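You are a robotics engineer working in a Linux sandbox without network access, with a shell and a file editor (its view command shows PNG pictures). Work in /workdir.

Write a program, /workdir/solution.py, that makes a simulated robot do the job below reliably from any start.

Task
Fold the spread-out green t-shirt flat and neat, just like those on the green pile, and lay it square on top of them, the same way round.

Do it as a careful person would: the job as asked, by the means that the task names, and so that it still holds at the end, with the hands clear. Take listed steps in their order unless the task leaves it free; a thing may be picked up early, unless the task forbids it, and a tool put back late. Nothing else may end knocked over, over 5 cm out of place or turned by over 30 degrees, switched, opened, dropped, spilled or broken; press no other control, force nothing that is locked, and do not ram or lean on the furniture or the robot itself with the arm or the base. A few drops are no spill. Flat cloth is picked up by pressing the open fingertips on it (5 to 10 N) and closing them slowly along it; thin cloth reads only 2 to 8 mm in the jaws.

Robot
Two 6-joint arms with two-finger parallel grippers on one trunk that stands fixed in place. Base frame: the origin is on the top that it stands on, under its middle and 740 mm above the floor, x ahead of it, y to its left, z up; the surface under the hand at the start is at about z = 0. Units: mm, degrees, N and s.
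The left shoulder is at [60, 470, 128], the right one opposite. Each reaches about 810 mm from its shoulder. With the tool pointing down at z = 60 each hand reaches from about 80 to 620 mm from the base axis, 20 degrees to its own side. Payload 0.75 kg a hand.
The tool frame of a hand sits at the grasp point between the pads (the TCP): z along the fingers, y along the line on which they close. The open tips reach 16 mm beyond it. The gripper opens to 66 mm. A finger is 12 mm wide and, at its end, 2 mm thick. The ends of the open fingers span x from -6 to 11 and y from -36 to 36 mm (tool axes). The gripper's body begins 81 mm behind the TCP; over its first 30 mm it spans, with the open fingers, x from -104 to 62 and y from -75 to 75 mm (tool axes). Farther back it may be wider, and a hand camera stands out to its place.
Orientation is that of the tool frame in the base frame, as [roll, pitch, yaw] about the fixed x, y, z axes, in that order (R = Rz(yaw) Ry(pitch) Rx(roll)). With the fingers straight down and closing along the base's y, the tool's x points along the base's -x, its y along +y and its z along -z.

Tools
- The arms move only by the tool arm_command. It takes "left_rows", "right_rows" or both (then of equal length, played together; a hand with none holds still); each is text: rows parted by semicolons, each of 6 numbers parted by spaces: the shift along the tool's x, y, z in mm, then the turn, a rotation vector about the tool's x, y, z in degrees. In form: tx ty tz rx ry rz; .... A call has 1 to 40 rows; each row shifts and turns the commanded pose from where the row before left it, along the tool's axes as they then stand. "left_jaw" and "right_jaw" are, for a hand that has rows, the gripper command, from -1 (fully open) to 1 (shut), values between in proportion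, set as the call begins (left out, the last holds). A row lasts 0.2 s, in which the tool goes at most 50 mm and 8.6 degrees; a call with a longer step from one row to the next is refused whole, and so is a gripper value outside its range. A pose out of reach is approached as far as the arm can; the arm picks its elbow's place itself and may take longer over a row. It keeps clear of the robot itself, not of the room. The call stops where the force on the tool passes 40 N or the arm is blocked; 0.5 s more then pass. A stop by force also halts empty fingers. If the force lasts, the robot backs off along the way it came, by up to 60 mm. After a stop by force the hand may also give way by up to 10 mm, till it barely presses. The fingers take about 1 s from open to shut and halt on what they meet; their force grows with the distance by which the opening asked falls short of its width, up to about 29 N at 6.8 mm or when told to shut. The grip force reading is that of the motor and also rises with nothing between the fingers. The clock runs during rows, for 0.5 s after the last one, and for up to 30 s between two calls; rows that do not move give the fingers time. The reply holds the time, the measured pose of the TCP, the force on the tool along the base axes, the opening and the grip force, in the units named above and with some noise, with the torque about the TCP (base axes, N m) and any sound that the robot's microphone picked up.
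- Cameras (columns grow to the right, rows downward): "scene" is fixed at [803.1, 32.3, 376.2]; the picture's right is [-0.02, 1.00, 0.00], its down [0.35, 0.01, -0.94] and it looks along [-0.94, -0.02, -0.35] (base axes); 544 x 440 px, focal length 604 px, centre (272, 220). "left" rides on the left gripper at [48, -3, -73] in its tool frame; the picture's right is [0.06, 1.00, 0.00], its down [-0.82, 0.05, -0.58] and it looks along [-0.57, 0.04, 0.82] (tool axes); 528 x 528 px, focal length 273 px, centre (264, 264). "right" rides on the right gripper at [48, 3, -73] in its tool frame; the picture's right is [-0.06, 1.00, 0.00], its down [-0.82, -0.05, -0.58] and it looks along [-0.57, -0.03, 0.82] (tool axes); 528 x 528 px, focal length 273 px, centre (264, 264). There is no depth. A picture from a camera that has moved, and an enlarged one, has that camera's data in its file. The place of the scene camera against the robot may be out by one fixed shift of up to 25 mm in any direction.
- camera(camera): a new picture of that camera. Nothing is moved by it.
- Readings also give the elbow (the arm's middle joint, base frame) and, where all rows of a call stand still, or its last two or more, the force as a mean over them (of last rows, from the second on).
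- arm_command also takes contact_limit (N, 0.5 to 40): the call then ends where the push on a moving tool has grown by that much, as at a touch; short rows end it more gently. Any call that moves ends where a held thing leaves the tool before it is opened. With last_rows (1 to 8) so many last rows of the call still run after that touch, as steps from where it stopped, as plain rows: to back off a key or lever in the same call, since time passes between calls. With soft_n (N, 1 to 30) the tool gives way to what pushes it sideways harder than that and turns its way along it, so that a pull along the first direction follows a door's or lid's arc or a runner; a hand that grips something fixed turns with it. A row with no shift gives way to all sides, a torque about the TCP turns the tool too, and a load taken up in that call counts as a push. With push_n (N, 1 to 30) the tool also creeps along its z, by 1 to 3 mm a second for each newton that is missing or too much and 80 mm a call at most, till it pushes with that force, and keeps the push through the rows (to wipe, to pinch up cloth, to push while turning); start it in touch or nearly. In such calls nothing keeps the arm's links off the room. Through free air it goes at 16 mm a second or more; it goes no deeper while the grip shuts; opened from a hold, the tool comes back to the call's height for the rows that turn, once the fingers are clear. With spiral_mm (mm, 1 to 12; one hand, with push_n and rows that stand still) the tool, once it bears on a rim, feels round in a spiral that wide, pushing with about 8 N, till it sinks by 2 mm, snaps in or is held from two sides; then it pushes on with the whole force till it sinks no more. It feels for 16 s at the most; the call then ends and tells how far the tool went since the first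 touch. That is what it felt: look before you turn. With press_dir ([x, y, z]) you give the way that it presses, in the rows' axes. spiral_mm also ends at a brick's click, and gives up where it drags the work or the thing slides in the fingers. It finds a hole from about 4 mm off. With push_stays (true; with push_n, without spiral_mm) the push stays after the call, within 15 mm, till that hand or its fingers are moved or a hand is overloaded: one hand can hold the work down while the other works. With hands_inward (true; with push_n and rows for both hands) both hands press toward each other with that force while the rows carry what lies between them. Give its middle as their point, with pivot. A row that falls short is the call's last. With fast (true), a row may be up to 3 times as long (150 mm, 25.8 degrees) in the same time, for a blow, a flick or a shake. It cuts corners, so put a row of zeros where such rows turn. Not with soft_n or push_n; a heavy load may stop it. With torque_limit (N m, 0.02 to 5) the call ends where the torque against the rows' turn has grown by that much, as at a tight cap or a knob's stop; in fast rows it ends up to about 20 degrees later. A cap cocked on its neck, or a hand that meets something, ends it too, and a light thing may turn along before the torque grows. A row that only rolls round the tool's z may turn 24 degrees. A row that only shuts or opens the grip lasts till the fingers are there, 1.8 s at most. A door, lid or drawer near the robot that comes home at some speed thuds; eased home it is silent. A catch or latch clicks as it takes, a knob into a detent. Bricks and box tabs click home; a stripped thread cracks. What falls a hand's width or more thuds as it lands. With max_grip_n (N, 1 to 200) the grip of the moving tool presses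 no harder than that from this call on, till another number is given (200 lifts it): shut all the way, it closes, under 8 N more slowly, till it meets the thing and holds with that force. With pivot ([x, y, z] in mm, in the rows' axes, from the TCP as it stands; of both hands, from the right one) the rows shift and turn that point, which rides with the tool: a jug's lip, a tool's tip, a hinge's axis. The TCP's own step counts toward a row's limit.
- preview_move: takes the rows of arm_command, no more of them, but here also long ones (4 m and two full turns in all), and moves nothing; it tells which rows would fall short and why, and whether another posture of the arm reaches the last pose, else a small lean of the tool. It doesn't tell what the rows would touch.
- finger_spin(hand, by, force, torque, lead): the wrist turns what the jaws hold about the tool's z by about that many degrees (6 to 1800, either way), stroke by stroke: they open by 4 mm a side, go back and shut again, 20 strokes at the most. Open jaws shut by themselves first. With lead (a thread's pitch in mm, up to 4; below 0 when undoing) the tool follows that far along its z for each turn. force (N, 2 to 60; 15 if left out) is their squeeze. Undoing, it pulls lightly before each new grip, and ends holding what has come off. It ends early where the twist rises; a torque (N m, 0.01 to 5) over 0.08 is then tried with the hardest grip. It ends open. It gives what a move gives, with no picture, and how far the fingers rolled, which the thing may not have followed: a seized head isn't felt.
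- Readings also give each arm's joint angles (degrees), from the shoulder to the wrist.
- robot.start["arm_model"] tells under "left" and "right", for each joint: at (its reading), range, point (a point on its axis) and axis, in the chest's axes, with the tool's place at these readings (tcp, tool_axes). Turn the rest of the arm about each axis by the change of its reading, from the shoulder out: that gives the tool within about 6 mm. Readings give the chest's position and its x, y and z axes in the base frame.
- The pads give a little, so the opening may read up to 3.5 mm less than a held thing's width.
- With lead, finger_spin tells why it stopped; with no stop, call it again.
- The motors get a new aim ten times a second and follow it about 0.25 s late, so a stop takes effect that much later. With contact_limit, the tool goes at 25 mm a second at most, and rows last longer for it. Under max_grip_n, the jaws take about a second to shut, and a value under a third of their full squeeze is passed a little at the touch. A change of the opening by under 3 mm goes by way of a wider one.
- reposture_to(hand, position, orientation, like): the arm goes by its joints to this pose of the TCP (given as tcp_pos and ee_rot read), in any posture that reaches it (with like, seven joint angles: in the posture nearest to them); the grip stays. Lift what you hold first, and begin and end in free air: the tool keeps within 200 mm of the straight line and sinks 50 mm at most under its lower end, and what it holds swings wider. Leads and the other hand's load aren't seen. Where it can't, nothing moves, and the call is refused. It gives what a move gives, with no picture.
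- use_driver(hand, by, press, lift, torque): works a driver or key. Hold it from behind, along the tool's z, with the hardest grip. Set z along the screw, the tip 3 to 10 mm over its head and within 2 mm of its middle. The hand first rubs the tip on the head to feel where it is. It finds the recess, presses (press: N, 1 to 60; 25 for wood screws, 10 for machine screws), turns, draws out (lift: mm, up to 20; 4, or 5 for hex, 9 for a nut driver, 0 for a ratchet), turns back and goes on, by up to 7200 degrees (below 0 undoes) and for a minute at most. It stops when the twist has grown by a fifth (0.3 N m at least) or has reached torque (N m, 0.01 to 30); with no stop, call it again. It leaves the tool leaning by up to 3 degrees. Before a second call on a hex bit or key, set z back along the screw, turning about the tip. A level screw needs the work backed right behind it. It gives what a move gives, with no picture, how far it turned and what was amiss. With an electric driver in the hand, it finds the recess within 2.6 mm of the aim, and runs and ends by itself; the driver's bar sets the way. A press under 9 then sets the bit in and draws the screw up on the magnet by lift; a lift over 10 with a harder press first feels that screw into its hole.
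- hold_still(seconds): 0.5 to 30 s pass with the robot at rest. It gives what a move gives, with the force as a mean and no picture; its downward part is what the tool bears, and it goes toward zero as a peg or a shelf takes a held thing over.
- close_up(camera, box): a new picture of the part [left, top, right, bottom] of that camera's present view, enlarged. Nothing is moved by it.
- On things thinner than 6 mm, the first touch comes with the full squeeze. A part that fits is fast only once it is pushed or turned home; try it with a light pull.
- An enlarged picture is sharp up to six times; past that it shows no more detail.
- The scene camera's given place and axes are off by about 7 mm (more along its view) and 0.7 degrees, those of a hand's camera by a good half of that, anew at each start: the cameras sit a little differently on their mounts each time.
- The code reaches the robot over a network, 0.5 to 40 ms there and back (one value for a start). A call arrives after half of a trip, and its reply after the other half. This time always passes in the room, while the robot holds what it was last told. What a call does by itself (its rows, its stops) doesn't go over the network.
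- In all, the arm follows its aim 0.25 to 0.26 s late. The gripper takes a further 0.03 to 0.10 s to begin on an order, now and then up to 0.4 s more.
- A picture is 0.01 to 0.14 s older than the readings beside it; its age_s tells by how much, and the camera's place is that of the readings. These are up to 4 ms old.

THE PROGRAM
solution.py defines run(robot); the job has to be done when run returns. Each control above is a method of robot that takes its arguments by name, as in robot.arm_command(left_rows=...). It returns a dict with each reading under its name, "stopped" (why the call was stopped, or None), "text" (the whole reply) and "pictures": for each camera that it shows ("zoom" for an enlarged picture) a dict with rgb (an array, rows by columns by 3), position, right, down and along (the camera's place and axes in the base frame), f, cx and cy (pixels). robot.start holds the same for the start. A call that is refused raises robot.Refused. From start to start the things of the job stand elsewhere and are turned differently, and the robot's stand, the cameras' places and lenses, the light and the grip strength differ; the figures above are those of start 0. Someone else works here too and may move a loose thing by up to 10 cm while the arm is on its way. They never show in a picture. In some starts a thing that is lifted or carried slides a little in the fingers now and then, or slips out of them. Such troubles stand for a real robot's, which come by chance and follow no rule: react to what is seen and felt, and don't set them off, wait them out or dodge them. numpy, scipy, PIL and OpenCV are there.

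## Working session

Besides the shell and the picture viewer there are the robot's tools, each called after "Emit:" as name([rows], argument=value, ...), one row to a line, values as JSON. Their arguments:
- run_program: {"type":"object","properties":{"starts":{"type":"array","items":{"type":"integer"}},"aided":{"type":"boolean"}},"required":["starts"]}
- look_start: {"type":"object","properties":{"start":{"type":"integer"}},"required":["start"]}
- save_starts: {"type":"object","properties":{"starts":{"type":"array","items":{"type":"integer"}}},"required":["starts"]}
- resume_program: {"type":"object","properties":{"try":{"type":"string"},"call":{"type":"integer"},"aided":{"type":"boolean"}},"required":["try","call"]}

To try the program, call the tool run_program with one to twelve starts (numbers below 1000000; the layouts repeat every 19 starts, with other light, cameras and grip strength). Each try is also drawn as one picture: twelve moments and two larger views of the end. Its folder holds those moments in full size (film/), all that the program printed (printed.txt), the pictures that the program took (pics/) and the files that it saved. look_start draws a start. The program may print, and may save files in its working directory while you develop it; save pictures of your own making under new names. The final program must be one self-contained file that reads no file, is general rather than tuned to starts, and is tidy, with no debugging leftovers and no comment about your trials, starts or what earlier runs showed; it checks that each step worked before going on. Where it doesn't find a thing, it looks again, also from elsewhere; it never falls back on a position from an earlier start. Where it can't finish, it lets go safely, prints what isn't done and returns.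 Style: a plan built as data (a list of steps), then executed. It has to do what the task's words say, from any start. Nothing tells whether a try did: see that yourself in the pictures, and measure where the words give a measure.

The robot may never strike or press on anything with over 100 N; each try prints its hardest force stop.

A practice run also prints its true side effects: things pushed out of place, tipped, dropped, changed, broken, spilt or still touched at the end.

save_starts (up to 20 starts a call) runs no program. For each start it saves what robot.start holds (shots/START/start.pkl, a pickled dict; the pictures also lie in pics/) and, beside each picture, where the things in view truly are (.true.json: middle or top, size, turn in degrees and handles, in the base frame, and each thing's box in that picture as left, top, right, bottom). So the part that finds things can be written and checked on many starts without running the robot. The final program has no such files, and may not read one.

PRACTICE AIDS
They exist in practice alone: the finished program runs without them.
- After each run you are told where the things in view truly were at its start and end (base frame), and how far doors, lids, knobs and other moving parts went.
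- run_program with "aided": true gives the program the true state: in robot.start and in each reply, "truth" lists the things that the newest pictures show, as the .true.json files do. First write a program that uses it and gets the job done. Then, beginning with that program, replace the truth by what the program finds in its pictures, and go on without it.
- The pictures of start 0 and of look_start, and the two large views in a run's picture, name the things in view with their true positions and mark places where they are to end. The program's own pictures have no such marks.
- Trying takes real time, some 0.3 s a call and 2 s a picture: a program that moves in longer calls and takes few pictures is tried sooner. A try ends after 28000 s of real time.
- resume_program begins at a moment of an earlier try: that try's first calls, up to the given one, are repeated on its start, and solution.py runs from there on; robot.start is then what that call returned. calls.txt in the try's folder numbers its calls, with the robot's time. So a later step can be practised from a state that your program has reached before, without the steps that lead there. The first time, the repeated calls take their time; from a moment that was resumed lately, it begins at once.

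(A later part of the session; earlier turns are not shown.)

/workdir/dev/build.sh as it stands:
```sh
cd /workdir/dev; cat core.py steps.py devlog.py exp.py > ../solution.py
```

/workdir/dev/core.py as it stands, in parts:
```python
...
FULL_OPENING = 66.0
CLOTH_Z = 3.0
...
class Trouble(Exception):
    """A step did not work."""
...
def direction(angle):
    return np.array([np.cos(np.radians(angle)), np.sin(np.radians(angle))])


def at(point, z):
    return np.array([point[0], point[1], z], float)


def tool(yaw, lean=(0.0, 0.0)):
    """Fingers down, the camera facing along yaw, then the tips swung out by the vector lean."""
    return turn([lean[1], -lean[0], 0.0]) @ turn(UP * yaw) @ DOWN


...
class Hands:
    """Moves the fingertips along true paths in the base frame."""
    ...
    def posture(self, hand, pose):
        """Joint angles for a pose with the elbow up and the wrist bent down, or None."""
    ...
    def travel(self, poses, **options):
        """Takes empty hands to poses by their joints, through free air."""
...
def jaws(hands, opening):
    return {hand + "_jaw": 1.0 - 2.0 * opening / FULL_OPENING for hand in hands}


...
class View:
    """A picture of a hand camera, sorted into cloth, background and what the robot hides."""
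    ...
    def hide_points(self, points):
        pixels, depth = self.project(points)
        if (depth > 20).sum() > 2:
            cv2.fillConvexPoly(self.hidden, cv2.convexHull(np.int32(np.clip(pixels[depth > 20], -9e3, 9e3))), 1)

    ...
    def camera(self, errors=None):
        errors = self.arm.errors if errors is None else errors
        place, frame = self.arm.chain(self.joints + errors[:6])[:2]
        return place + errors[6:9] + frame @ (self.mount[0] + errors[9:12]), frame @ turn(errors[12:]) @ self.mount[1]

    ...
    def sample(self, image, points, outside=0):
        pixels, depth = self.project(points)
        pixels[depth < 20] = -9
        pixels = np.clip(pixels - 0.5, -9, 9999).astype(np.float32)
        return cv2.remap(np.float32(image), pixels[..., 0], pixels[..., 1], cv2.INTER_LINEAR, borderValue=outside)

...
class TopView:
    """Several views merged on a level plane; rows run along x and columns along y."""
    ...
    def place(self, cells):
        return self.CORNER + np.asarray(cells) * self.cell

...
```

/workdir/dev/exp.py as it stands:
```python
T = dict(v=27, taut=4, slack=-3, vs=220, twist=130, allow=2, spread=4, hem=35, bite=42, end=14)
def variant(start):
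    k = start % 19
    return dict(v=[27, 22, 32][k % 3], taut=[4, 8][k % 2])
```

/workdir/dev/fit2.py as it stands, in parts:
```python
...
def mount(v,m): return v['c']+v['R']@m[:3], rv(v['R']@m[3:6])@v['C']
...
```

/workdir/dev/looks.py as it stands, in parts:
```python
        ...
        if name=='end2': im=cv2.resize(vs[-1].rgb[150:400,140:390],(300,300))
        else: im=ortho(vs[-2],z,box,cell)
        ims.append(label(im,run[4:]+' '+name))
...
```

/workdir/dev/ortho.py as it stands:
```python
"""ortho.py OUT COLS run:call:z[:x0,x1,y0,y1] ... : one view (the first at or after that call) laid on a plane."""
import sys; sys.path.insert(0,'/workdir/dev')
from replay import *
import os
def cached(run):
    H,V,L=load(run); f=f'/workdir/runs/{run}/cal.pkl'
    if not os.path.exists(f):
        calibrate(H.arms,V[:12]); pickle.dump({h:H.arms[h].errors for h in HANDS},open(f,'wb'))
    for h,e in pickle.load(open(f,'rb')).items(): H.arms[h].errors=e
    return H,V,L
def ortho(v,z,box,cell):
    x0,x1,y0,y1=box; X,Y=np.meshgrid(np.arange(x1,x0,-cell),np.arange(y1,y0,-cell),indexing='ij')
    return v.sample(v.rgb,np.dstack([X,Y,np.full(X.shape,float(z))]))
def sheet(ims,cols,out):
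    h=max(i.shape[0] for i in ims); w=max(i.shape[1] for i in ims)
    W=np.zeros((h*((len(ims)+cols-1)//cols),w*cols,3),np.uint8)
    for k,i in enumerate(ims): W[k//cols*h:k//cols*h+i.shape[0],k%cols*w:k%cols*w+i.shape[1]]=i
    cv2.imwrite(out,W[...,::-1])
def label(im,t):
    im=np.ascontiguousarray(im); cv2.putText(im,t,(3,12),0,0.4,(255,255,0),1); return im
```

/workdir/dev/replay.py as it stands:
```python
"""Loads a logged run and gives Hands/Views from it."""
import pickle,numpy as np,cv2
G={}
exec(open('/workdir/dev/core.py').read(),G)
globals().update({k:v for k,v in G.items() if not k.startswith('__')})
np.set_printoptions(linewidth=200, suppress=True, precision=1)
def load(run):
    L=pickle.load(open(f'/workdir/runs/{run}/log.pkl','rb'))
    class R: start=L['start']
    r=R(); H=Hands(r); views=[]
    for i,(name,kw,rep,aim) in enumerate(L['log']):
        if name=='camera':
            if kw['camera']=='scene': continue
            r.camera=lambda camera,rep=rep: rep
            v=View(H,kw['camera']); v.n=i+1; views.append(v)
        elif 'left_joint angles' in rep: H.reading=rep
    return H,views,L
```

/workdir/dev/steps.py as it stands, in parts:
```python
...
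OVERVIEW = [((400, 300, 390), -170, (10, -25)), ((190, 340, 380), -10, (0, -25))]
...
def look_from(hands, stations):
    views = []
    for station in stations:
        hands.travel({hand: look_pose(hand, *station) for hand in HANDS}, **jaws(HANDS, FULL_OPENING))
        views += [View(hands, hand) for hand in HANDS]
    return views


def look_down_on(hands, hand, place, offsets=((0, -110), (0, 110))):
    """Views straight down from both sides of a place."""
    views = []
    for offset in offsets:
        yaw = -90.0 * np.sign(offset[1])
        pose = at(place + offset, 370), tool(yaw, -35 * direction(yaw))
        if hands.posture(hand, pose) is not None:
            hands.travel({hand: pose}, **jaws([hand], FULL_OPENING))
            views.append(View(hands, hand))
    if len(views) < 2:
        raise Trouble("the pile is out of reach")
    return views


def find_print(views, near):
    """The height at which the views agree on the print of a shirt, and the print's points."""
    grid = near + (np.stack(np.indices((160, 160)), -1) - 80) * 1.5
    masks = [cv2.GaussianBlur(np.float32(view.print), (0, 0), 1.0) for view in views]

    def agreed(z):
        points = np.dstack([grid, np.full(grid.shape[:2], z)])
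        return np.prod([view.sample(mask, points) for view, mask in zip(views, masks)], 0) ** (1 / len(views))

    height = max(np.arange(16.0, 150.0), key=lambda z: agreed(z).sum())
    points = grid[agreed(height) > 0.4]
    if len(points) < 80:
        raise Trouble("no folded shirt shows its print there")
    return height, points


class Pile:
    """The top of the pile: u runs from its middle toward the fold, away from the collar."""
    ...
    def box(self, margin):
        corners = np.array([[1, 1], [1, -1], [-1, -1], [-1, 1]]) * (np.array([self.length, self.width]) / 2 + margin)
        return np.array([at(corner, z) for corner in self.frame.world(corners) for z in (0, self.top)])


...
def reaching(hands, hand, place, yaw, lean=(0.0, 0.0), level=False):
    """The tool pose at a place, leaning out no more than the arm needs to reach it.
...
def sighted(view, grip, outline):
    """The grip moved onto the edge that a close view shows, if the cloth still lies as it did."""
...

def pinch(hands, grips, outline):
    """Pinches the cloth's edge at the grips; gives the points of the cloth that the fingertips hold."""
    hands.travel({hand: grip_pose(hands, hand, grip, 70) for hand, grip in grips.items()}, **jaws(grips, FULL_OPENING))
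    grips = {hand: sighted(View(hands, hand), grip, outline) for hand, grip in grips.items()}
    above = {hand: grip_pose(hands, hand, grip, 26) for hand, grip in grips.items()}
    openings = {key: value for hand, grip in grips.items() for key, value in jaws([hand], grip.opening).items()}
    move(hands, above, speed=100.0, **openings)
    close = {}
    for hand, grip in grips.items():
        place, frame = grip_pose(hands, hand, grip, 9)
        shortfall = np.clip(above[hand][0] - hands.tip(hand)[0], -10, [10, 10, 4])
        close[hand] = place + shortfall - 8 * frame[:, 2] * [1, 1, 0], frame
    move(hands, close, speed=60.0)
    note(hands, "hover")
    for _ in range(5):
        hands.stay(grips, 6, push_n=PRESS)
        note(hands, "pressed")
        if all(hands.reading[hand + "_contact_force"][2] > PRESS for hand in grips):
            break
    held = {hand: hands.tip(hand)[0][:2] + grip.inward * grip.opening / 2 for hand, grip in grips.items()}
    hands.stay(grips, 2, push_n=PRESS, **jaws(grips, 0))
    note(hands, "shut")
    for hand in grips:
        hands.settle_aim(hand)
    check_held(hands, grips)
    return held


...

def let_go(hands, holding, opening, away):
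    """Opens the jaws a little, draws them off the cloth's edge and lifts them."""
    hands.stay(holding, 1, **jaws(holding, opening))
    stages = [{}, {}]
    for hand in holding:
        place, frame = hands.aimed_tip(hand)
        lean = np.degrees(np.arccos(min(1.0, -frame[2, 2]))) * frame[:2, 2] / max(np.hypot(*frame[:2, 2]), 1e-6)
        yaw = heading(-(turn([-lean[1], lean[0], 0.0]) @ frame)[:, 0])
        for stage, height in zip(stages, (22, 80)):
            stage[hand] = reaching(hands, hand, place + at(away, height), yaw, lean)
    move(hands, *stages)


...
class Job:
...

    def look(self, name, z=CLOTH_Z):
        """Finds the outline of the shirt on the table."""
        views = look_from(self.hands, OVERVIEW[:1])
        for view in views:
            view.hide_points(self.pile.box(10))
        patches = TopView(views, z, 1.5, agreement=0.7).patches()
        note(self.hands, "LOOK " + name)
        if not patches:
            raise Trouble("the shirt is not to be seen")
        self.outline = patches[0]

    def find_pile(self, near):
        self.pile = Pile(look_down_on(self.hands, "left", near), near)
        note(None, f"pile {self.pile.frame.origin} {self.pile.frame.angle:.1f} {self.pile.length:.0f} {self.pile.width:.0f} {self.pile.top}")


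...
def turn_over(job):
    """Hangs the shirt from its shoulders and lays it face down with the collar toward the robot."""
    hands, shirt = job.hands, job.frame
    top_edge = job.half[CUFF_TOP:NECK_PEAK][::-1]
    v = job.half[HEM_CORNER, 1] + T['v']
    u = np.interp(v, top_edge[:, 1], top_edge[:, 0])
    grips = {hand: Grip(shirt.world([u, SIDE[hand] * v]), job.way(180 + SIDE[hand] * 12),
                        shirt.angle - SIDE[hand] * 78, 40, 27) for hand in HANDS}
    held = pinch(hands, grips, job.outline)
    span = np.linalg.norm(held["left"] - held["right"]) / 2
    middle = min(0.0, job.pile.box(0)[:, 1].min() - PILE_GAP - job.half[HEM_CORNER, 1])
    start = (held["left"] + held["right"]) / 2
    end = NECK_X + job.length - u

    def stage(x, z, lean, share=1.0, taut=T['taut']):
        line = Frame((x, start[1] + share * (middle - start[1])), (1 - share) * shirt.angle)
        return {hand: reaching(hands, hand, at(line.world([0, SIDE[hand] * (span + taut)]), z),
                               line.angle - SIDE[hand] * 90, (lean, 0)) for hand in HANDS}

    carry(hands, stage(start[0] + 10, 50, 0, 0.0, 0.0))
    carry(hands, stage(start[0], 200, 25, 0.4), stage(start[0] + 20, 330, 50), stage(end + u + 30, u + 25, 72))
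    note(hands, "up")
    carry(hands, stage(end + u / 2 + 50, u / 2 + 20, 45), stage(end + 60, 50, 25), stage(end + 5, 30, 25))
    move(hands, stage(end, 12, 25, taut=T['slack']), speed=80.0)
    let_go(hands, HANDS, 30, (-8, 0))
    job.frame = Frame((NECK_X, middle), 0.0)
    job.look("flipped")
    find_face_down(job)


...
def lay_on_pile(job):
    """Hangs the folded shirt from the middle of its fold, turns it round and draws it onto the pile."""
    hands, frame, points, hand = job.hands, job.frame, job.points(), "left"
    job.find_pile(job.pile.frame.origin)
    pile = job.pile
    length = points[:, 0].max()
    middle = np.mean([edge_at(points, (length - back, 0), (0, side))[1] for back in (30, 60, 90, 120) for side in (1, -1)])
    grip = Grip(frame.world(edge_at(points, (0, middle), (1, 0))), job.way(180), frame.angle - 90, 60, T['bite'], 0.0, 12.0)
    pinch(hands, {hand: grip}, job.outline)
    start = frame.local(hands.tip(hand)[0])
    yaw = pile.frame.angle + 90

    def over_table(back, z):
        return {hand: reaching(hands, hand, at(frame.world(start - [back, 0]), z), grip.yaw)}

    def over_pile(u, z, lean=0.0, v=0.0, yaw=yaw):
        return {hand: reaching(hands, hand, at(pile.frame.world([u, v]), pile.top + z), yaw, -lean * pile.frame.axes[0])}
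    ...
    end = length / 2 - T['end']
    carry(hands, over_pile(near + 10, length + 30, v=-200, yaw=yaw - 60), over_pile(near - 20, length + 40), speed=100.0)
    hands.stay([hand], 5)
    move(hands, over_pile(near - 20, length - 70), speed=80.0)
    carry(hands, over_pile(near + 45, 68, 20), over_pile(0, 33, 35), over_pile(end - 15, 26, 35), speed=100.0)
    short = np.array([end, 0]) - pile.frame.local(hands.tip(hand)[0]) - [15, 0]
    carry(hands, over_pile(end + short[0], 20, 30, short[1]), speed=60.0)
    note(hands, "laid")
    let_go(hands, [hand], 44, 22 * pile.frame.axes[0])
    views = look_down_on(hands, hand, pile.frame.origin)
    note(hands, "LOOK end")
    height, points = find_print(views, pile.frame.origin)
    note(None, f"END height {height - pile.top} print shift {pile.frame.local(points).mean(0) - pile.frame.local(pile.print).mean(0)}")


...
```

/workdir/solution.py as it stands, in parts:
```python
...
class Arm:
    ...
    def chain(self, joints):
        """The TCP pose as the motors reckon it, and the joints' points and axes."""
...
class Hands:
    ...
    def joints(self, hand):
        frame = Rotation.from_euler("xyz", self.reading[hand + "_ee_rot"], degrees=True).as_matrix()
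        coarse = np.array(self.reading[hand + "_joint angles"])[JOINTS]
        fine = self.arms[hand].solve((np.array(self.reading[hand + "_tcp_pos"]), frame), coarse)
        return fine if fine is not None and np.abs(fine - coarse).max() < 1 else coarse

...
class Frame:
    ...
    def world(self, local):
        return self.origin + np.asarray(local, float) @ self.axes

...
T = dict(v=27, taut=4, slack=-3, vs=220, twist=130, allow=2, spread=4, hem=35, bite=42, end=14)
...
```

```bash
cd /workdir; cat > dev/t_print.py <<'EOF'
import sys; sys.path.insert(0,'/workdir/dev')
from ortho import *
import replay
exec(open('/workdir/dev/steps.py').read(),G); globals().update({k:v for k,v in G.items() if not k.startswith('__')})
G['note']=lambda *a: None
ims=[]
for run in ['011_start23','010_start42']:
    H,V,L=cached(run)
    print(run,len(V),[ (v.n,v.arm.hand[0],v.camera()[0].round()) for v in V[-4:]])
    for v in V[-2:]:
        im=v.rgb.copy(); im2=im.copy(); im2[v.print]=(255,0,0); ims+= [im,im2]
    try:
        p=Pile(V[-2:],np.array([374,509.]) if '23' in run else np.array([374,509.]))
        print(p.top,p.frame.origin,p.frame.angle,p.length,p.width,len(p.print),p.print.mean(0))
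    except Exception as e: print('ERR',e)
sheet(ims,4,'/workdir/pics/t_print.png'); print('ok')
EOF
python3 dev/t_print.py
```

```text
011_start23 31 [(76, 'r', array([ 429., -348.,  462.])), (85, 'r', array([ 448., -253.,  173.])), (91, 'l', array([380., 460., 396.])), (93, 'l', array([376., 286., 295.]))]
95.0 [379.9 508.4] -86.63353967666626 172.642744856257 203.1194735996992 1512 [391.5 497.8]
010_start42 30 [(97, 'l', array([424., 352., 468.])), (98, 'r', array([ 428., -347.,  465.])), (117, 'l', array([382., 422., 432.])), (119, 'l', array([374., 603., 432.]))]
98.0 [388.8 514. ] 0.0 196.5 189.0 1396 [411.3 513. ]
ok
```

View /workdir/pics/t_print.png

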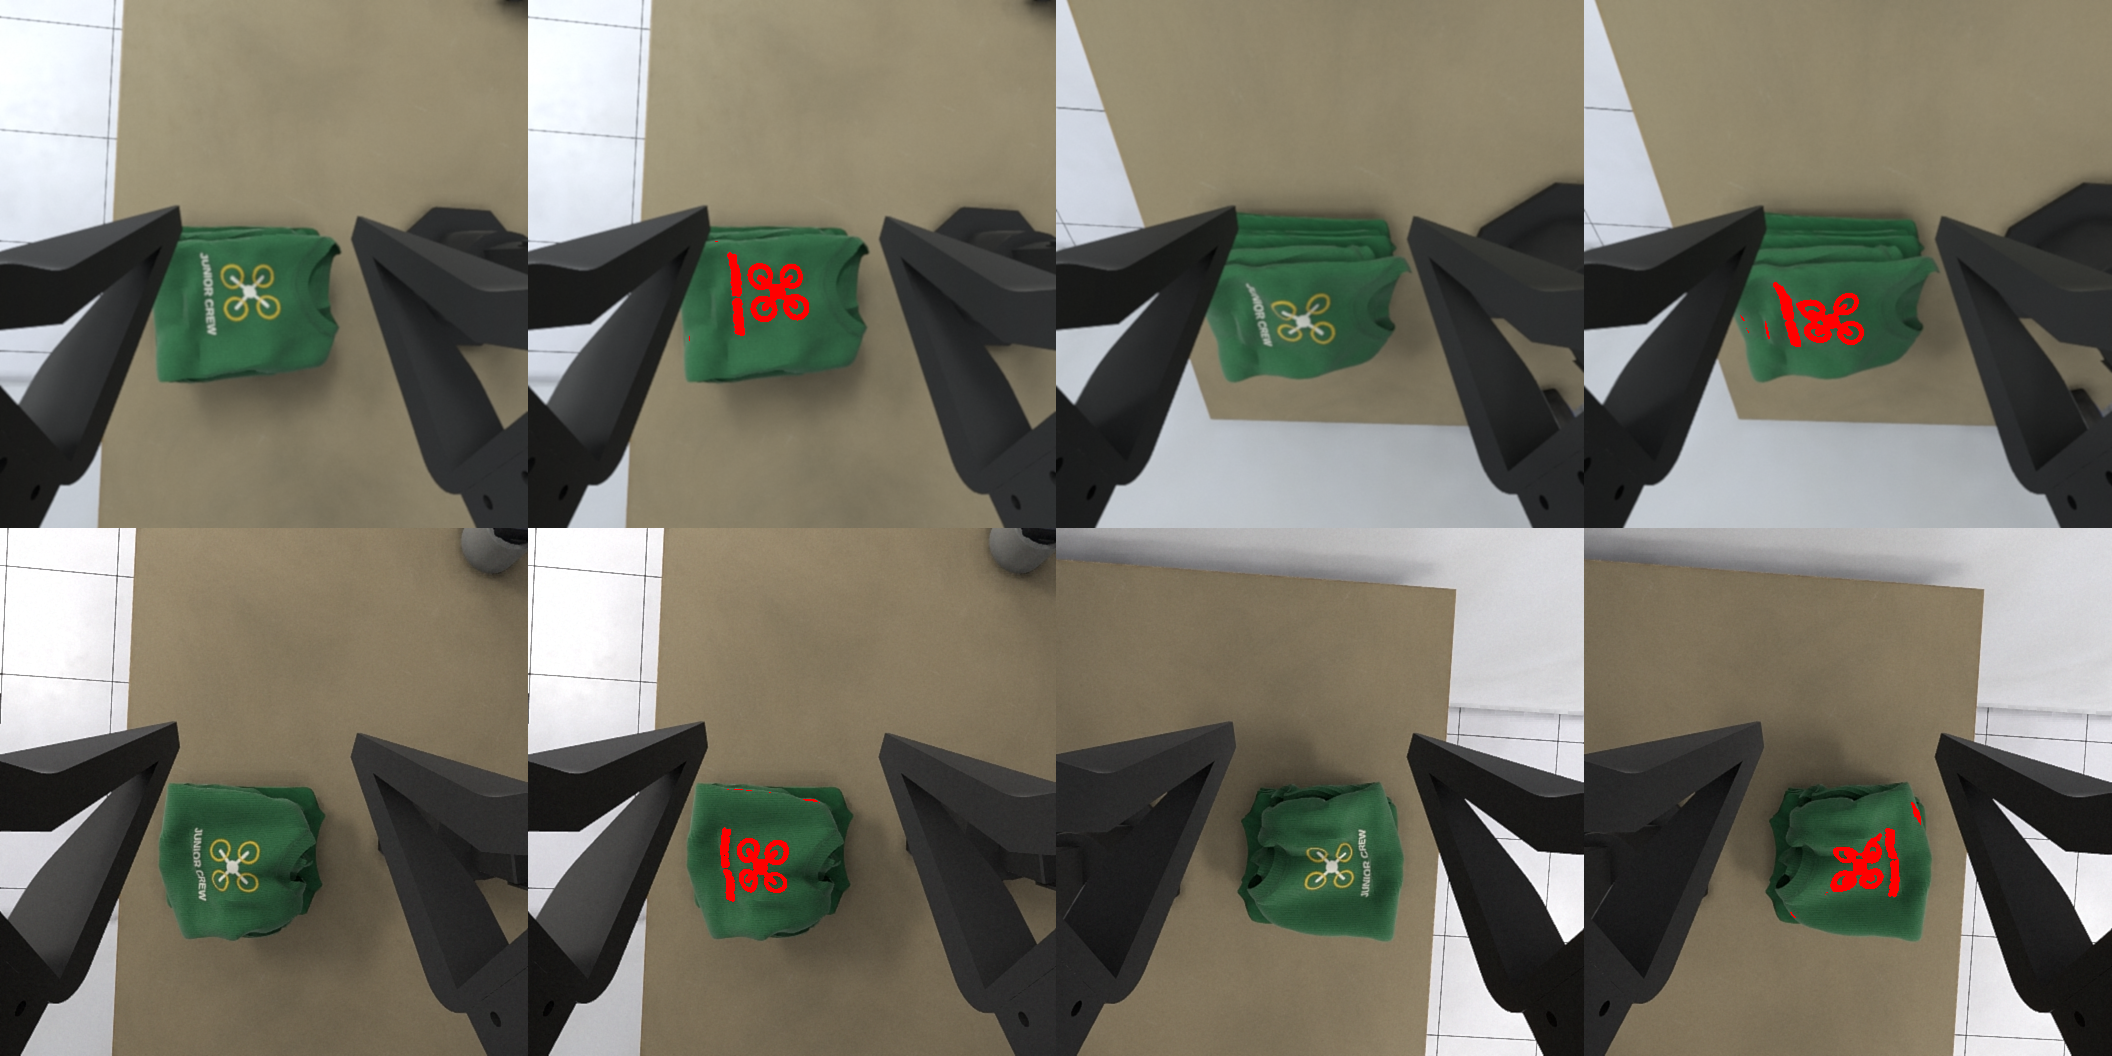

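```bash
cd /workdir; ls shots | head -40 | tr '\n' ' '; ls shots/0 shots/0/pics; python3 -c "
import json;print(json.dumps(json.load(open('shots/0/pics/000_scene.true.json')))[:1800])"; cat runs/011_start23/notes.txt | cut -c1-220
```

```text
0 1 10 11 118 12 13 14 15 16 17 18 19 2 20 21 22 23 24 25 26 27 28 29 3 30 31 32 33 4 42 5 6 61 7 8 80 9 99 shots/0:
pics
start.pkl

shots/0/pics:
000_left.json
000_left.png
000_left.true.json
000_right.json
000_right.png
000_right.true.json
000_scene.json
000_scene.png
000_scene.true.json
{"time_s": 0.0, "things": [{"name": "green t-shirt", "centre": [319.0, 12.0, 2.0], "corners": [[443.0, -235.0, 3.0], [424.0, 269.0, 3.0], [81.0, 170.0, 2.0], [94.0, -163.0, 2.0]], "top_z": 9.0, "own_corners": [[81.0, 170.0, 2.0], [94.0, -163.0, 2.0], [443.0, -235.0, 3.0], [424.0, 269.0, 3.0]], "lies_open": 1.0, "neck": [522.0, 20.0, 2.0], "box": [0, 277, 544, 440]}, {"name": "folded green t-shirt", "centre": [374.0, 409.0, 52.0], "size": [189.0, 229.0, 21.0], "yaw": 90.0, "tilt": 0, "foot_top_z": [42.0, 62.0]}, {"name": "folded green t-shirt", "centre": [368.0, 415.0, 31.0], "size": [189.0, 229.0, 21.0], "yaw": 91.0, "tilt": 0, "foot_top_z": [18.0, 43.0]}, {"name": "folded green t-shirt", "centre": [365.0, 411.0, 10.0], "size": [189.0, 229.0, 21.0], "yaw": 89.0, "tilt": 0, "foot_top_z": [-2.0, 22.0]}]}
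[18] t=17.2 real=35 (190, 4, 0, 'two', 220, 130, 'F2') fits [0.6 0.7 0.7 0.7 0.9 0.7 1.3 0.8 0.6 0.6 0.8 0.8] | l tip [199.8 332.5 375.8] aim [196.9 333.9 381.5] Fz -3.0 w 66.0 g 0.1 | r tip [ 196.  -344.1  375.9] aim [ 
[21] t=26.1 real=46 hover | l tip [451.4 283.6  10. ] aim [453.2 282.9  11.1] Fz 3.5 w 31.9 g 0.1 | r tip [494.3 -89.5  20.2] aim [497.7 -89.1  22.6] Fz -1.2 w 31.9 g 0.1
[22] t=28.1 real=67 pressed | l tip [452.3 282.9   2.6] aim [453.2 282.9  11.1] Fz 11.0 w 32.4 g 1.9 | r tip [496.1 -88.4   2.3] aim [497.7 -89.1  22.6] Fz 5.4 w 31.9 g 0.4
[23] t=29.4 real=93 shut | l tip [450.8 279.9   2.4] aim [453.2 282.9  11.1] Fz 10.1 w 2.2 g 32.7 | r tip [492.8 -83.8   2.1] aim [497.7 -89.1  22.6] Fz 9.3 w 2.1 g 32.6
[24] t=33.3 real=155 up | l tip [543.7 185.7 394.1] aim [545.  187.1 406.9] Fz -3.7 w 1.9 g 32.8 | r tip [ 543.9 -183.3  399.2] aim [ 545.  -187.1  406.9] Fz -4.7 w 1.9 g 33.0
[34] t=49.4 real=267 LOOK flipped | l tip [398.1 300.5 383.7] aim [400. 300. 390.] Fz -7.2 w 65.8 g 0.1 | r tip [ 399.8 -301.8  387.4] aim [ 400. -300.  390.] Fz -7.6 w 65.8 g 0.1
[34] t=49.4 real=267 flipped [69.1  1. ] 0.1084656702924343 [441.2 493.5] | l tip [398.1 300.5 383.7] aim [400. 300. 390.] Fz -7.2 w 65.8 g 0.1 | r tip [ 399.8 -301.8  387.4] aim [ 400. -300.  390.] Fz -7.6 w 65.8 g 0.1
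[37] t=56.8 real=279 hover | l tip [488.3 153.1  11.1] aim [489.8 150.9  14.2] Fz 3.5 w 29.8 g 0.0 | r tip [160.1 216.6   6.3] aim [165.4 221.8  11.2] Fz 1.9 w 29.8 g 0.0
[38] t=58.7 real=295 pressed | l tip [489.5 152.    3.4] aim [489.8 150.9  14.2] Fz 12.9 w 29.5 g 0.1 | r tip [162.3 229.9   5.1] aim [165.4 221.8  11.2] Fz 8.0 w 30.0 g 0.1
[39] t=60.1 real=309 shut | l tip [488.2 148.1   3.5] aim [489.8 150.9  14.2] Fz 7.8 w 2.2 g 33.2 | r tip [174.  229.    5.2] aim [165.4 221.8  11.2] Fz 8.1 w 2.2 g 32.6
[40] t=64.6 real=359 s0 down | l tip [485.1  52.9  11.5] aim [488.7  51.1  19. ] Fz 2.7 w 2.2 g 33.0 | r tip [171.  -26.1   8.2] aim [169.5 -28.8  19. ] Fz 0.5 w 2.2 g 32.3
[48] t=75.2 real=408 LOOK side0 | l tip [399.8 301.4 383.7] aim [400. 300. 390.] Fz -7.4 w 65.5 g 0.0 | r tip [ 399.3 -297.3  380.9] aim [ 400. -300.  390.] Fz -7.1 w 65.8 g 0.1
[51] t=82.6 real=424 hover | l tip [ 164.1 -216.4   12.2] aim [ 169.  -218.7   19. ] Fz 4.1 w 29.5 g 0.1 | r tip [ 484.2 -136.7   10.5] aim [ 486.5 -140.9   16.3] Fz 3.2 w 29.8 g 0.0
[52] t=84.5 real=443 pressed | l tip [ 166.3 -223.    12.3] aim [ 169.  -218.7   19. ] Fz 8.1 w 29.5 g 0.0 | r tip [ 485.8 -135.5    2.5] aim [ 486.5 -140.9   16.3] Fz 10.3 w 29.5 g 0.0
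[53] t=86.2 real=462 shut | l tip [ 177.9 -223.1   12.3] aim [ 169.  -218.7   19. ] Fz 9.9 w 1.9 g 33.0 | r tip [ 483.1 -131.2    2.3] aim [ 486.5 -140.9   16.3] Fz 9.2 w 2.2 g 33.3
[54] t=90.8 real=510 s1 down | l tip [171.6  29.7  11.3] aim [173.   30.4  19. ] Fz 5.1 w 1.6 g 33.5 | r tip [483.6 -56.   13.1] aim [485.3 -57.9  19. ] Fz 2.6 w 2.2 g 33.0
[62] t=100.9 real=548 LOOK side1 | l tip [397.6 300.1 382.8] aim [400. 300. 390.] Fz -6.3 w 65.5 g 0.1 | r tip [ 398.5 -298.   382. ] aim [ 400. -300.  390.] Fz -6.5 w 65.8 g 0.0
[65] t=106.4 real=561 hover | l tip [500.6  69.7   9.5] aim [502.7  67.   17. ] Fz 4.0 w 37.6 g 0.5 | r tip [501.4 -54.5  10.9] aim [505.8 -60.3  15.9] Fz 2.4 w 37.9 g 0.1
[66] t=108.3 real=578 pressed | l tip [502.9  67.    8.6] aim [502.7  67.   17. ] Fz 9.7 w 37.6 g 0.6 | r tip [504.8 -51.1   6.7] aim [505.8 -60.3  15.9] Fz 9.5 w 38.1 g 0.8
[67] t=110.0 real=597 shut | l tip [497.3  58.8   8.3] aim [502.7  67.   17. ] Fz 9.5 w 2.9 g 33.0 | r tip [502.1 -45.2   7. ] aim [505.8 -60.3  15.9] Fz 9.8 w 3.1 g 33.2
[68] t=116.0 real=652 s2 down | l tip [144.1  76.6  29.4] aim [145.8  79.1  29. ] Fz 3.2 w 2.9 g 32.9 | r tip [142.5 -73.3  30.4] aim [146.1 -76.9  29. ] Fz 3.7 w 2.9 g 32.8
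[76] t=126.4 real=699 LOOK bundle | l tip [397.3 299.4 383.2] aim [400. 300. 390.] Fz -6.7 w 66.0 g 0.0 | r tip [ 398.9 -298.3  382.4] aim [ 400. -300.  390.] Fz -7.6 w 66.0 g 0.1
[76] t=126.4 real=699 bundle [219.2 186. ] | l tip [397.3 299.4 383.2] aim [400. 300. 390.] Fz -6.7 w 66.0 g 0.0 | r tip [ 398.9 -298.3  382.4] aim [ 400. -300.  390.] Fz -7.6 w 66.0 g 0.1
[79] t=131.5 real=714 hover | l tip [283.2  -2.2  15. ] aim [289.4  -5.   22.7] Fz 3.0 w 60.1 g 0.3 | r tip [ 399.9 -298.4  383. ] aim [ 400. -300.  390.] Fz -2.6 w 66.0 g 0.1
[80] t=133.4 real=738 pressed | l tip [284.3  -4.7  12. ] aim [289.4  -5.   22.7] Fz 11.8 w 60.3 g 1.4 | r tip [ 400.2 -298.4  383.1] aim [ 400. -300.  390.] Fz -1.9 w 66.0 g 0.0
[81] t=135.5 real=775 shut | l tip [282.   -6.5  11.3] aim [289.4  -5.   22.7] Fz 9.6 w 8.2 g 27.7 | r tip [ 400.3 -298.4  383.2] aim [ 400. -300.  390.] Fz -2.3 w 66.0 g 0.0
[87] t=151.7 real=960 laid | l tip [456.8 512.   76.1] aim [462. 509.  82.] Fz 3.7 w 7.2 g 24.6 | r tip [ 388.2 -188.4  124.7] aim [ 390. -190.  130.] Fz 2.4 w 66.0 g 0.0
[93] t=158.0 real=1006 LOOK end | l tip [370.2 331.2 202.3] aim [374. 330. 200.] Fz 3.9 w 66.0 g 0.1 | r tip [ 387.9 -188.3  124. ] aim [ 390. -190.  130.] Fz 0.9 w 66.0 g 0.1
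```

```bash
cd /workdir; cat > dev/dry.py <<'EOF'
"""dry.py STARTS : ideal arms and drawn pictures; the cloth jumps to its next ideal state after each step."""
import sys,os,pickle,json,numpy as np,tempfile,inspect,cv2
src=open('/workdir/solution.py').read()
def dry(start):
    d=tempfile.mkdtemp(suffix=f'_start{start}'); os.chdir(d); G={}; exec(src,G)
    S=pickle.load(open(f'/workdir/shots/{start}/start.pkl','rb'))
    th=json.load(open(f'/workdir/shots/{start}/pics/000_scene.true.json'))['things']
    sh=[t for t in th if 'own_corners' in t][0]; pile=max([t for t in th if 'size' in t],key=lambda t:t['centre'][2])
    Fr=G['Frame']; c=np.array(sh['own_corners'])[:,:2]; o=(c[0]+c[1])/2
    f0=Fr(o,G['heading'](np.array(sh['neck'][:2])-o)); tee=G['whole'](G['TEE']*448); pc=np.array(pile['centre'][:2])
    def shape(k,job):
        if k==0: return f0.world(tee)
        p=tee*[-1,1]+[448,0]
        if k>=2: p[:,1]=np.minimum(p[:,1],95)
        if k>=3: p[:,1]=np.maximum(p[:,1],-95)
        if k>=4: p[:,0]=np.minimum(p[:,0],224)
        return Fr((58,min(0,pc[1]-95-70-166)),0).world(p) if k<5 else None
    st=dict(k=0); lg=G['let_go']
    def let_go(*a,**k): lg(*a,**k); st['k']+=1
    G['let_go']=let_go
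    Rot=G['Rotation']; mount={}
    for h in G['HANDS']:
        P=S['pictures'][h]; R=Rot.from_euler('xyz',S[h+'_ee_rot'],degrees=True).as_matrix()
        mount[h]=(R.T@(P['position']-np.array(S[h+'_tcp_pos'])),R.T@np.c_[P['right'],P['down'],P['along']],P)
    class R:
        Refused=RuntimeError; start=S; last=S
        def __getattr__(s,name):
            def call(**kw):
                H=G['SPY'].hands
                if name=='camera':
                    h=kw['camera']; p,Rm=H.arms[h].chain(H.joints(h))[:2]; pos=p+Rm@mount[h][0]; ax=Rm@mount[h][1]; P=dict(mount[h][2])
                    u,v=np.meshgrid(np.arange(528)+.5,np.arange(528)+.5); rays=np.dstack([(u-P['cx'])/P['f'],(v-P['cy'])/P['f'],np.ones_like(u)])@ax.T
                    def plane(z): return pos[:2]+rays[...,:2]*((z-pos[2])/np.minimum(rays[...,2:],-1e-3))
                    im=np.full((528,528,3),(150,140,110),np.uint8); poly=shape(st['k'],None)
                    if poly is not None:
                        m=cv2.fillPoly(np.zeros((2400,2400),np.uint8),[np.int32((poly+600)*16*1.5)],1,shift=4); q=np.float32(np.clip((plane(3)+600)*1.5,-5,3000))
                        im[cv2.remap(m,q[...,0],q[...,1],cv2.INTER_NEAREST)>0]=(40,110,60)
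                    top=62 if st['k']<5 else 90
                    for z in np.linspace(0,top,8):
                        q=plane(z)-pc; im[(abs(q[...,0])<114)&(abs(q[...,1])<94)]=(40,110,60)
                    im[(np.hypot(q[...,0]-15,q[...,1])<25)|((abs(q[...,0]-60)<6)&(abs(q[...,1])<50))]=(200,200,190)
                    P.update(rgb=im,position=pos,right=ax[:,0],down=ax[:,1],along=ax[:,2]); return dict(pictures={h:P})
                r=dict(s.last); r['stopped']=None
                for h in ('left','right'):
                    if h+'_rows' in kw:
                        rows=np.array([[float(v) for v in x.split()] for x in kw[h+'_rows'].split(';')])
                        assert np.linalg.norm(rows[:,:3],axis=1).max()<50 and np.linalg.norm(rows[:,3:],axis=1).max()<8.6,rows
                    p,Rm=H.arms[h].chain(H.aim[h])[:2]; r[h+'_tcp_pos']=list(p); r[h+'_ee_rot']=Rot.from_matrix(Rm).as_euler('xyz',degrees=True)
                    r[h+'_joint angles']=np.insert(H.aim[h],2,0); r[h+'_contact_force']=[0,0,10]; r[h+'_width']=2.0
                r['t']=round(r['t']+0.5+0.2*len(rows),1); r['text']=''; s.last=r; return r
            return call
    G['run'](R()); N=open('notes.txt').read().strip().split('\n'); print(start,d,N[-1][:110],flush=True)
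for a in sys.argv[1:]: dry(int(a))
EOF
sh dev/build.sh; time python3 dev/dry.py 0
```

```text
TROUBLE fold the left side in the shirt has been moved
0 /tmp/tmp77k8_6ga_start0 [41] TROUBLE the shirt has been moved t=52.1 real=4 | l [485.5 159.5 73. ] aim [485.5 159.5 73. ] Fz 10 w 2.0 
real	0m4.918s
user	0m4.917s
sys	0m0.220s
```

```bash
cd /workdir; cat /tmp/tmp77k8_6ga_start0/notes.txt | cut -c1-200
```

```text
[0] T {'v': 27, 'taut': 4} 
[18] fits [0.6 0.4 0.5 0.5 0.4 0.4 0.4 0.6 0.4 0.4 0.5 0.5] t=16.4 real=3 
[22] pile [374.5 407.5] 0.0 234 198 57.0 
[24] sighted left n 646 miss 0.6 shift -0.6 
[25] sighted right n 645 miss 0.6 shift -0.7 
[27] hover t=29.5 real=4 | l [451.7 208. 12. ] aim [451.7 208. 12. ] Fz 10 w 2.0 | r [465.8 -172.6 12. ] aim [465.8 -172.6 12. ] Fz 10 w 2.0 
[28] pressed t=31.2 real=4 | l [451.7 208. 12. ] aim [451.7 208. 12. ] Fz 10 w 2.0 | r [465.8 -172.6 12. ] aim [465.8 -172.6 12. ] Fz 10 w 2.0 
[29] shut t=32.1 real=4 | l [451.7 208. 12. ] aim [451.7 208. 12. ] Fz 10 w 2.0 | r [465.8 -172.6 12. ] aim [465.8 -172.6 12. ] Fz 10 w 2.0 
[31] up t=36.5 real=4 | l [528.4 190.3 402.2] aim [528.4 190.3 402.2] Fz 10 w 2.0 | r [528.4 -190.3 402.2] aim [528.4 -190.3 402.2] Fz 10 w 2.0 
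[38] LOOK flipped t=47.2 real=4 
[38] face down [59.1 -0. ] 0.0 body [58.8 0.5] size [445.7 420. ] miss [0.5 1.1 29.3] 
[40] sighted left n 341 miss 1.3 shift -1.0 
[41] sighted right n 308 miss 16.7 shift -1.9 
[41] TROUBLE the shirt has been moved t=52.1 real=4 | l [485.5 159.5 73. ] aim [485.5 159.5 73. ] Fz 10 w 2.0 | r [128.2 179.1 73. ] aim [128.2 179.1 73. ] Fz 10 w 2.0 
```

```bash
cd /workdir; cat > dev/t_top.py <<'EOF'
import sys; sys.path.insert(0,'/workdir/dev')
from ortho import *
H,V,L=cached('011_start23')
ims=[]
vs=[v for v in V if v.n<=34][-2:]
for v in vs:
    im=v.rgb.copy(); im[v.hidden>0]//=3; ims.append(im)
t=TopView(vs,3,1.5,0.7); im=np.uint8(np.dstack([t.seen*80,t.cloth*200,t.seen*80]))[::-1,::-1]; ims.append(im[:,170:700])
sheet(ims,3,'/workdir/pics/t.png'); print('ok')
EOF
python3 dev/t_top.py
```

```text
ok
```

View /workdir/pics/t.png

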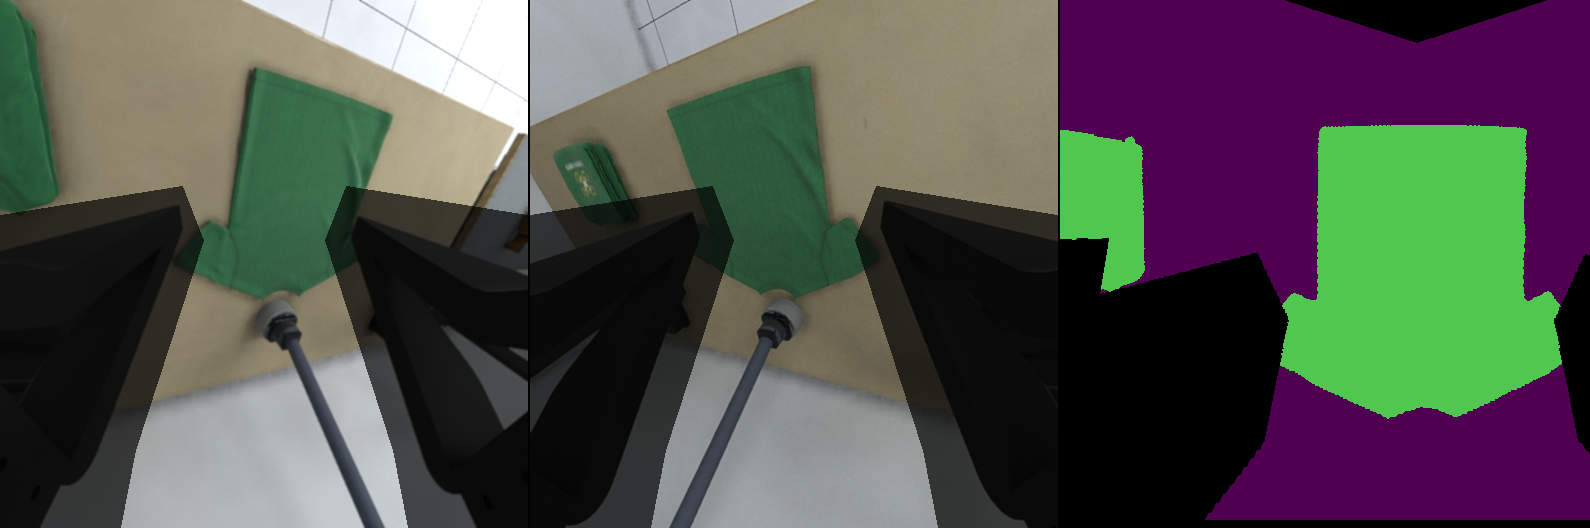

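```bash
cd /workdir; python3 - <<'EOF'
p='dev/steps.py'; s=open(p).read()
s=s.replace("views = look_from(self.hands, OVERVIEW[:1])","views = look_from(self.hands, OVERVIEW)")
s=s.replace('''    def agreed(z):
        points = np.dstack([grid, np.full(grid.shape[:2], z)])
        return np.prod([view.sample(mask, points) for view, mask in zip(views, masks)], 0) ** (1 / len(views))

    height = max(np.arange(16.0, 150.0), key=lambda z: agreed(z).sum())
    points = grid[agreed(height) > 0.4]
''','''    def seen_at(z):
        points = np.dstack([grid, np.full(grid.shape[:2], z)])
        return np.array([view.sample(mask, points) for view, mask in zip(views, masks)])

    def agreement(z):
        seen = seen_at(z)
        return seen.min(0).sum() / (seen.max(0).sum() + 1)

    height = max(np.arange(16.0, 150.0), key=agreement)
    points = grid[seen_at(height).min(0) > 0.3]
''')
open(p,'w').write(s)
EOF
sed -i 's/im=ortho(vs\[-2\],z,box,cell)/im=ortho(vs[-2],z,box,cell)/' dev/looks.py
sh dev/build.sh; (python3 dev/dry.py 0 1 2 3 4 5 6 7 8 9 > /tmp/a.txt & python3 dev/dry.py 10 11 12 13 14 15 16 17 18 > /tmp/b.txt; wait); cat /tmp/a.txt /tmp/b.txt
```

```text
0 /tmp/tmpugvatech_start0 [114] END height 29.0 print shift [-0.5 -0.4]
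TROUBLE lay the shirt on the pile the left hand cannot reach [492. 456. 162.]
1 /tmp/tmpjqpwqaph_start1 [109] TROUBLE the left hand cannot reach [492. 456. 162.] t=164.2 real=8 | l [470.2 456.5 82. ] aim [470.2 456
2 /tmp/tmprjfa7opk_start2 [114] END height 28.0 print shift [-0.1 -0. ]
3 /tmp/tmpl00z7sh0_start3 [114] END height 28.0 print shift [0.2 -0.2]
TROUBLE lay the shirt on the pile the left hand cannot reach [492. 507. 162.]
4 /tmp/tmp45a0lmd1_start4 [109] TROUBLE the left hand cannot reach [492. 507. 162.] t=164.8 real=8 | l [470.1 507.4 82. ] aim [470.1 507
TROUBLE fold the left side in the shirt has been moved
5 /tmp/tmp9iprwt1p_start5 [43] TROUBLE the shirt has been moved t=56.4 real=5 | l [485.5 159.5 73. ] aim [485.5 159.5 73. ] Fz 10 w 2.0 
TROUBLE fold the left side in the shirt has been moved
6 /tmp/tmpbausa8hu_start6 [43] TROUBLE the shirt has been moved t=56.4 real=5 | l [488.5 159.5 73. ] aim [488.5 159.5 73. ] Fz 10 w 2.0 
7 /tmp/tmpkbfho4kk_start7 [114] END height 27.0 print shift [-0. -0.4]
8 /tmp/tmp3let_9p7_start8 [114] END height 28.0 print shift [-0.1 0. ]
TROUBLE find the shirt and the pile the pile is out of reach
9 /tmp/tmpvqawh4pa_start9 [20] TROUBLE the pile is out of reach t=19.5 real=3
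10 /tmp/tmpxotv4s8x_start10 [114] END height 28.0 print shift [0. 0.]
11 /tmp/tmp24udbyv1_start11 [114] END height 27.0 print shift [0.5 0.1]
12 /tmp/tmpq18z3q6h_start12 [114] END height 28.0 print shift [0.1 -0.3]
13 /tmp/tmpbsywq9e2_start13 [114] END height 28.0 print shift [0.1 -0.2]
14 /tmp/tmpaqj1iup__start14 [114] END height 27.0 print shift [-0.1 0.1]
15 /tmp/tmpi6votymg_start15 [114] END height 29.0 print shift [-0.4 0. ]
16 /tmp/tmpovnhyhx5_start16 [114] END height 28.0 print shift [0. -0.1]
17 /tmp/tmpagr9zbtu_start17 [114] END height 28.0 print shift [-0. 0.1]
TROUBLE lay the shirt on the pile the left hand cannot reach [492. 456. 162.]
18 /tmp/tmpyt_cnyr2_start18 [109] TROUBLE the left hand cannot reach [492. 456. 162.] t=164.0 real=8 | l [470. 456.4 82. ] aim [470. 456.4
```

```bash
cd /workdir; cat > /tmp/t.py <<'EOF'
import sys; sys.path.insert(0,'/workdir/dev')
from replay import *
S=pickle.load(open('/workdir/shots/9/start.pkl','rb'))
class R: start=S
H=Hands(R()); print(H.arms['left'].limits)
for px in (324,374):
  for py in (260,309,359,409,459,509,560):
    out=[]
    for off in (-110,110):
        for yaw in (-90*np.sign(off),):
            for z in (370,):
                pose=at((px,py+off),z),tool(yaw,-35*direction(yaw)); out.append(H.posture('left',pose))
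    print(px,py,out)
EOF
python3 /tmp/t.py
```

```text
[[-175.  175.]
 [-104.   70.]
 [   2.  178.]
 [-175.  175.]
 [-105.  126.]
 [-175.  175.]]
324 260 [array([ 36.3,  -1.6,  69. ,  27.6,  90.1, 131.9]), None]
324 309 [array([ 28.8,  -6.9,  74.9,  30.2,  92.8, 125.5]), None]
324 359 [array([ 19.8, -10.8,  79. ,  33. ,  97.1, 118.3]), array([ 25.7,  -8.5,  76.7, -37.8, 122.4, -82.2])]
324 409 [array([  9.7, -13.2,  81.4,  35.4, 102.4, 110.4]), array([ 16.2, -11.9,  80.1, -38.2, 116.9, -90.1])]
324 459 [array([ -1. , -13.9,  82.1,  37.2, 108.3, 102.1]), array([  5.8, -13.7,  81.8, -37.7, 111. , -98.5])]
324 509 [array([-11.7, -12.9,  81.1,  38.1, 114.4,  93.7]), array([  -5. ,  -13.8,   81.9,  -36.3,  105. , -106.9])]
324 560 [array([-21.8, -10.1,  78.3,  38.1, 120.2,  85.3]), array([ -15.7,  -12.1,   80.2,  -34.1,   99.2, -115.2])]
374 260 [array([ 31.7,   7.4,  57.5,  29.3,  94.2, 129.4]), None]
374 309 [array([ 24.8,   2.2,  64.3,  31.6,  96.1, 123.1]), None]
374 359 [array([ 16.9,  -1.6,  68.9,  33.8,  99.3, 116.5]), array([ 22. ,   0.6,  66.3, -38.5, 121.3, -86.3])]
374 409 [array([  8.2,  -3.8,  71.4,  35.8, 103.6, 109.5]), array([ 13.7,  -2.6,  70.1, -38.4, 116.1, -92.6])]
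374 459 [array([ -0.9,  -4.4,  72.2,  37.3, 108.5, 102.5]), array([  4.9,  -4.2,  71.9, -37.7, 110.8, -99.5])]
374 509 [array([ -9.9,  -3.5,  71.1,  38.2, 113.8,  95.5]), array([  -4.2,   -4.3,   72. ,  -36.5,  105.7, -106.6])]
374 560 [array([-18.6,  -0.9,  68.1,  38.5, 119.1,  88.7]), array([ -13.3,   -2.7,   70.2,  -34.7,  101. , -113.7])]
```

```bash
cd /workdir; python3 - <<'EOF'
p='dev/steps.py'; s=open(p).read()
a=s.index("def look_down_on"); b=s.index("def find_print")
s=s[:a]+'''def look_down_on(hands, place, height=370.0):
    """Views of the left hand straight down on both sides of a place."""
    views = []
    for yaw in (90.0, -90.0):
        poses = [(at(place - 110 * direction(yaw), height), tool(yaw, -lean * direction(yaw))) for lean in (35, 28, 21, 14)]
        poses = [pose for pose in poses if hands.posture("left", pose) is not None]
        if not poses:
            raise Trouble("the pile is out of reach")
        hands.travel({"left": poses[0]}, **jaws(["left"], FULL_OPENING))
        views.append(View(hands, "left"))
    return views


'''+s[b:]
s=s.replace('look_down_on(self.hands, "left", near)','look_down_on(self.hands, near)').replace('look_down_on(hands, hand, pile.frame.origin)','look_down_on(hands, pile.frame.origin)')
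s=s.replace('''def pinch(hands, grips, outline):
    """Pinches the cloth's edge at the grips; gives the points of the cloth that the fingertips hold."""
''','''def pinch(job, grips):
    """Pinches the cloth's edge at the grips; gives the points of the cloth that the fingertips hold."""
    hands = job.hands
''')
s=s.replace("sighted(View(hands, hand), grip, outline)","sighted(job.view(hand), grip, job.outline)")
s=s.replace("pinch(hands, grips, job.outline)","pinch(job, grips)").replace("pinch(hands, {hand: grip}, job.outline)","pinch(job, {hand: grip})")
s=s.replace('''    def look(self, name, z=CLOTH_Z):''','''    def view(self, hand):
        view = View(self.hands, hand)
        view.hide_points(self.pile.box(10))
        return view

    def look(self, name, z=CLOTH_Z):''')
s=s.replace('''def let_go(hands, holding, opening, away):''','''def let_go(hands, holding, opening, away, lean_kept=1.0):''')
s=s.replace('''        for stage, height in zip(stages, (22, 80)):
            stage[hand] = reaching(hands, hand, place + at(away, height), yaw, lean)''','''        for stage, height, share in zip(stages, (22, 80), (1.0, lean_kept)):
            stage[hand] = reaching(hands, hand, place + at(away, height), yaw, share * lean)''')
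s=s.replace("let_go(hands, [hand], 44, 22 * pile.frame.axes[0])","let_go(hands, [hand], 44, 22 * pile.frame.axes[0], 0.4)")
open(p,'w').write(s)
EOF
sh dev/build.sh; (python3 dev/dry.py 1 4 5 > /tmp/a.txt & python3 dev/dry.py 6 9 18 > /tmp/b.txt; wait); cat /tmp/a.txt /tmp/b.txt
```

```text
1 /tmp/tmpudznlcxo_start1 [114] END height 28.0 print shift [-0.1 -0. ]
4 /tmp/tmpchjjuu57_start4 [114] END height 28.0 print shift [-0. 0.]
5 /tmp/tmpanllqu9j_start5 [114] END height 27.0 print shift [0. -0.2]
6 /tmp/tmp_9b887ah_start6 [114] END height 28.0 print shift [0.2 -0.1]
TROUBLE find the shirt and the pile the pile is out of reach
9 /tmp/tmpv6etf01n_start9 [20] TROUBLE the pile is out of reach t=19.5 real=3
18 /tmp/tmpunla1p6u_start18 [114] END height 28.0 print shift [0. 0.]
```

```bash
cd /workdir; python3 - <<'EOF'
p='dev/steps.py'; s=open(p).read()
s=s.replace("def look_down_on(hands, place, height=370.0):","def look_down_on(hands, place):")
s=s.replace("poses = [(at(place - 110 * direction(yaw), height), tool(yaw, -lean * direction(yaw))) for lean in (35, 28, 21, 14)]","poses = [(at(place - 110 * direction(yaw), z), tool(yaw, -35 * direction(yaw))) for z in range(370, 200, -20)]")
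open(p,'w').write(s)
EOF
sh dev/build.sh; python3 dev/dry.py 9
```

```text
9 /tmp/tmpjei65692_start9 [114] END height 28.0 print shift [0. 0.1]
```

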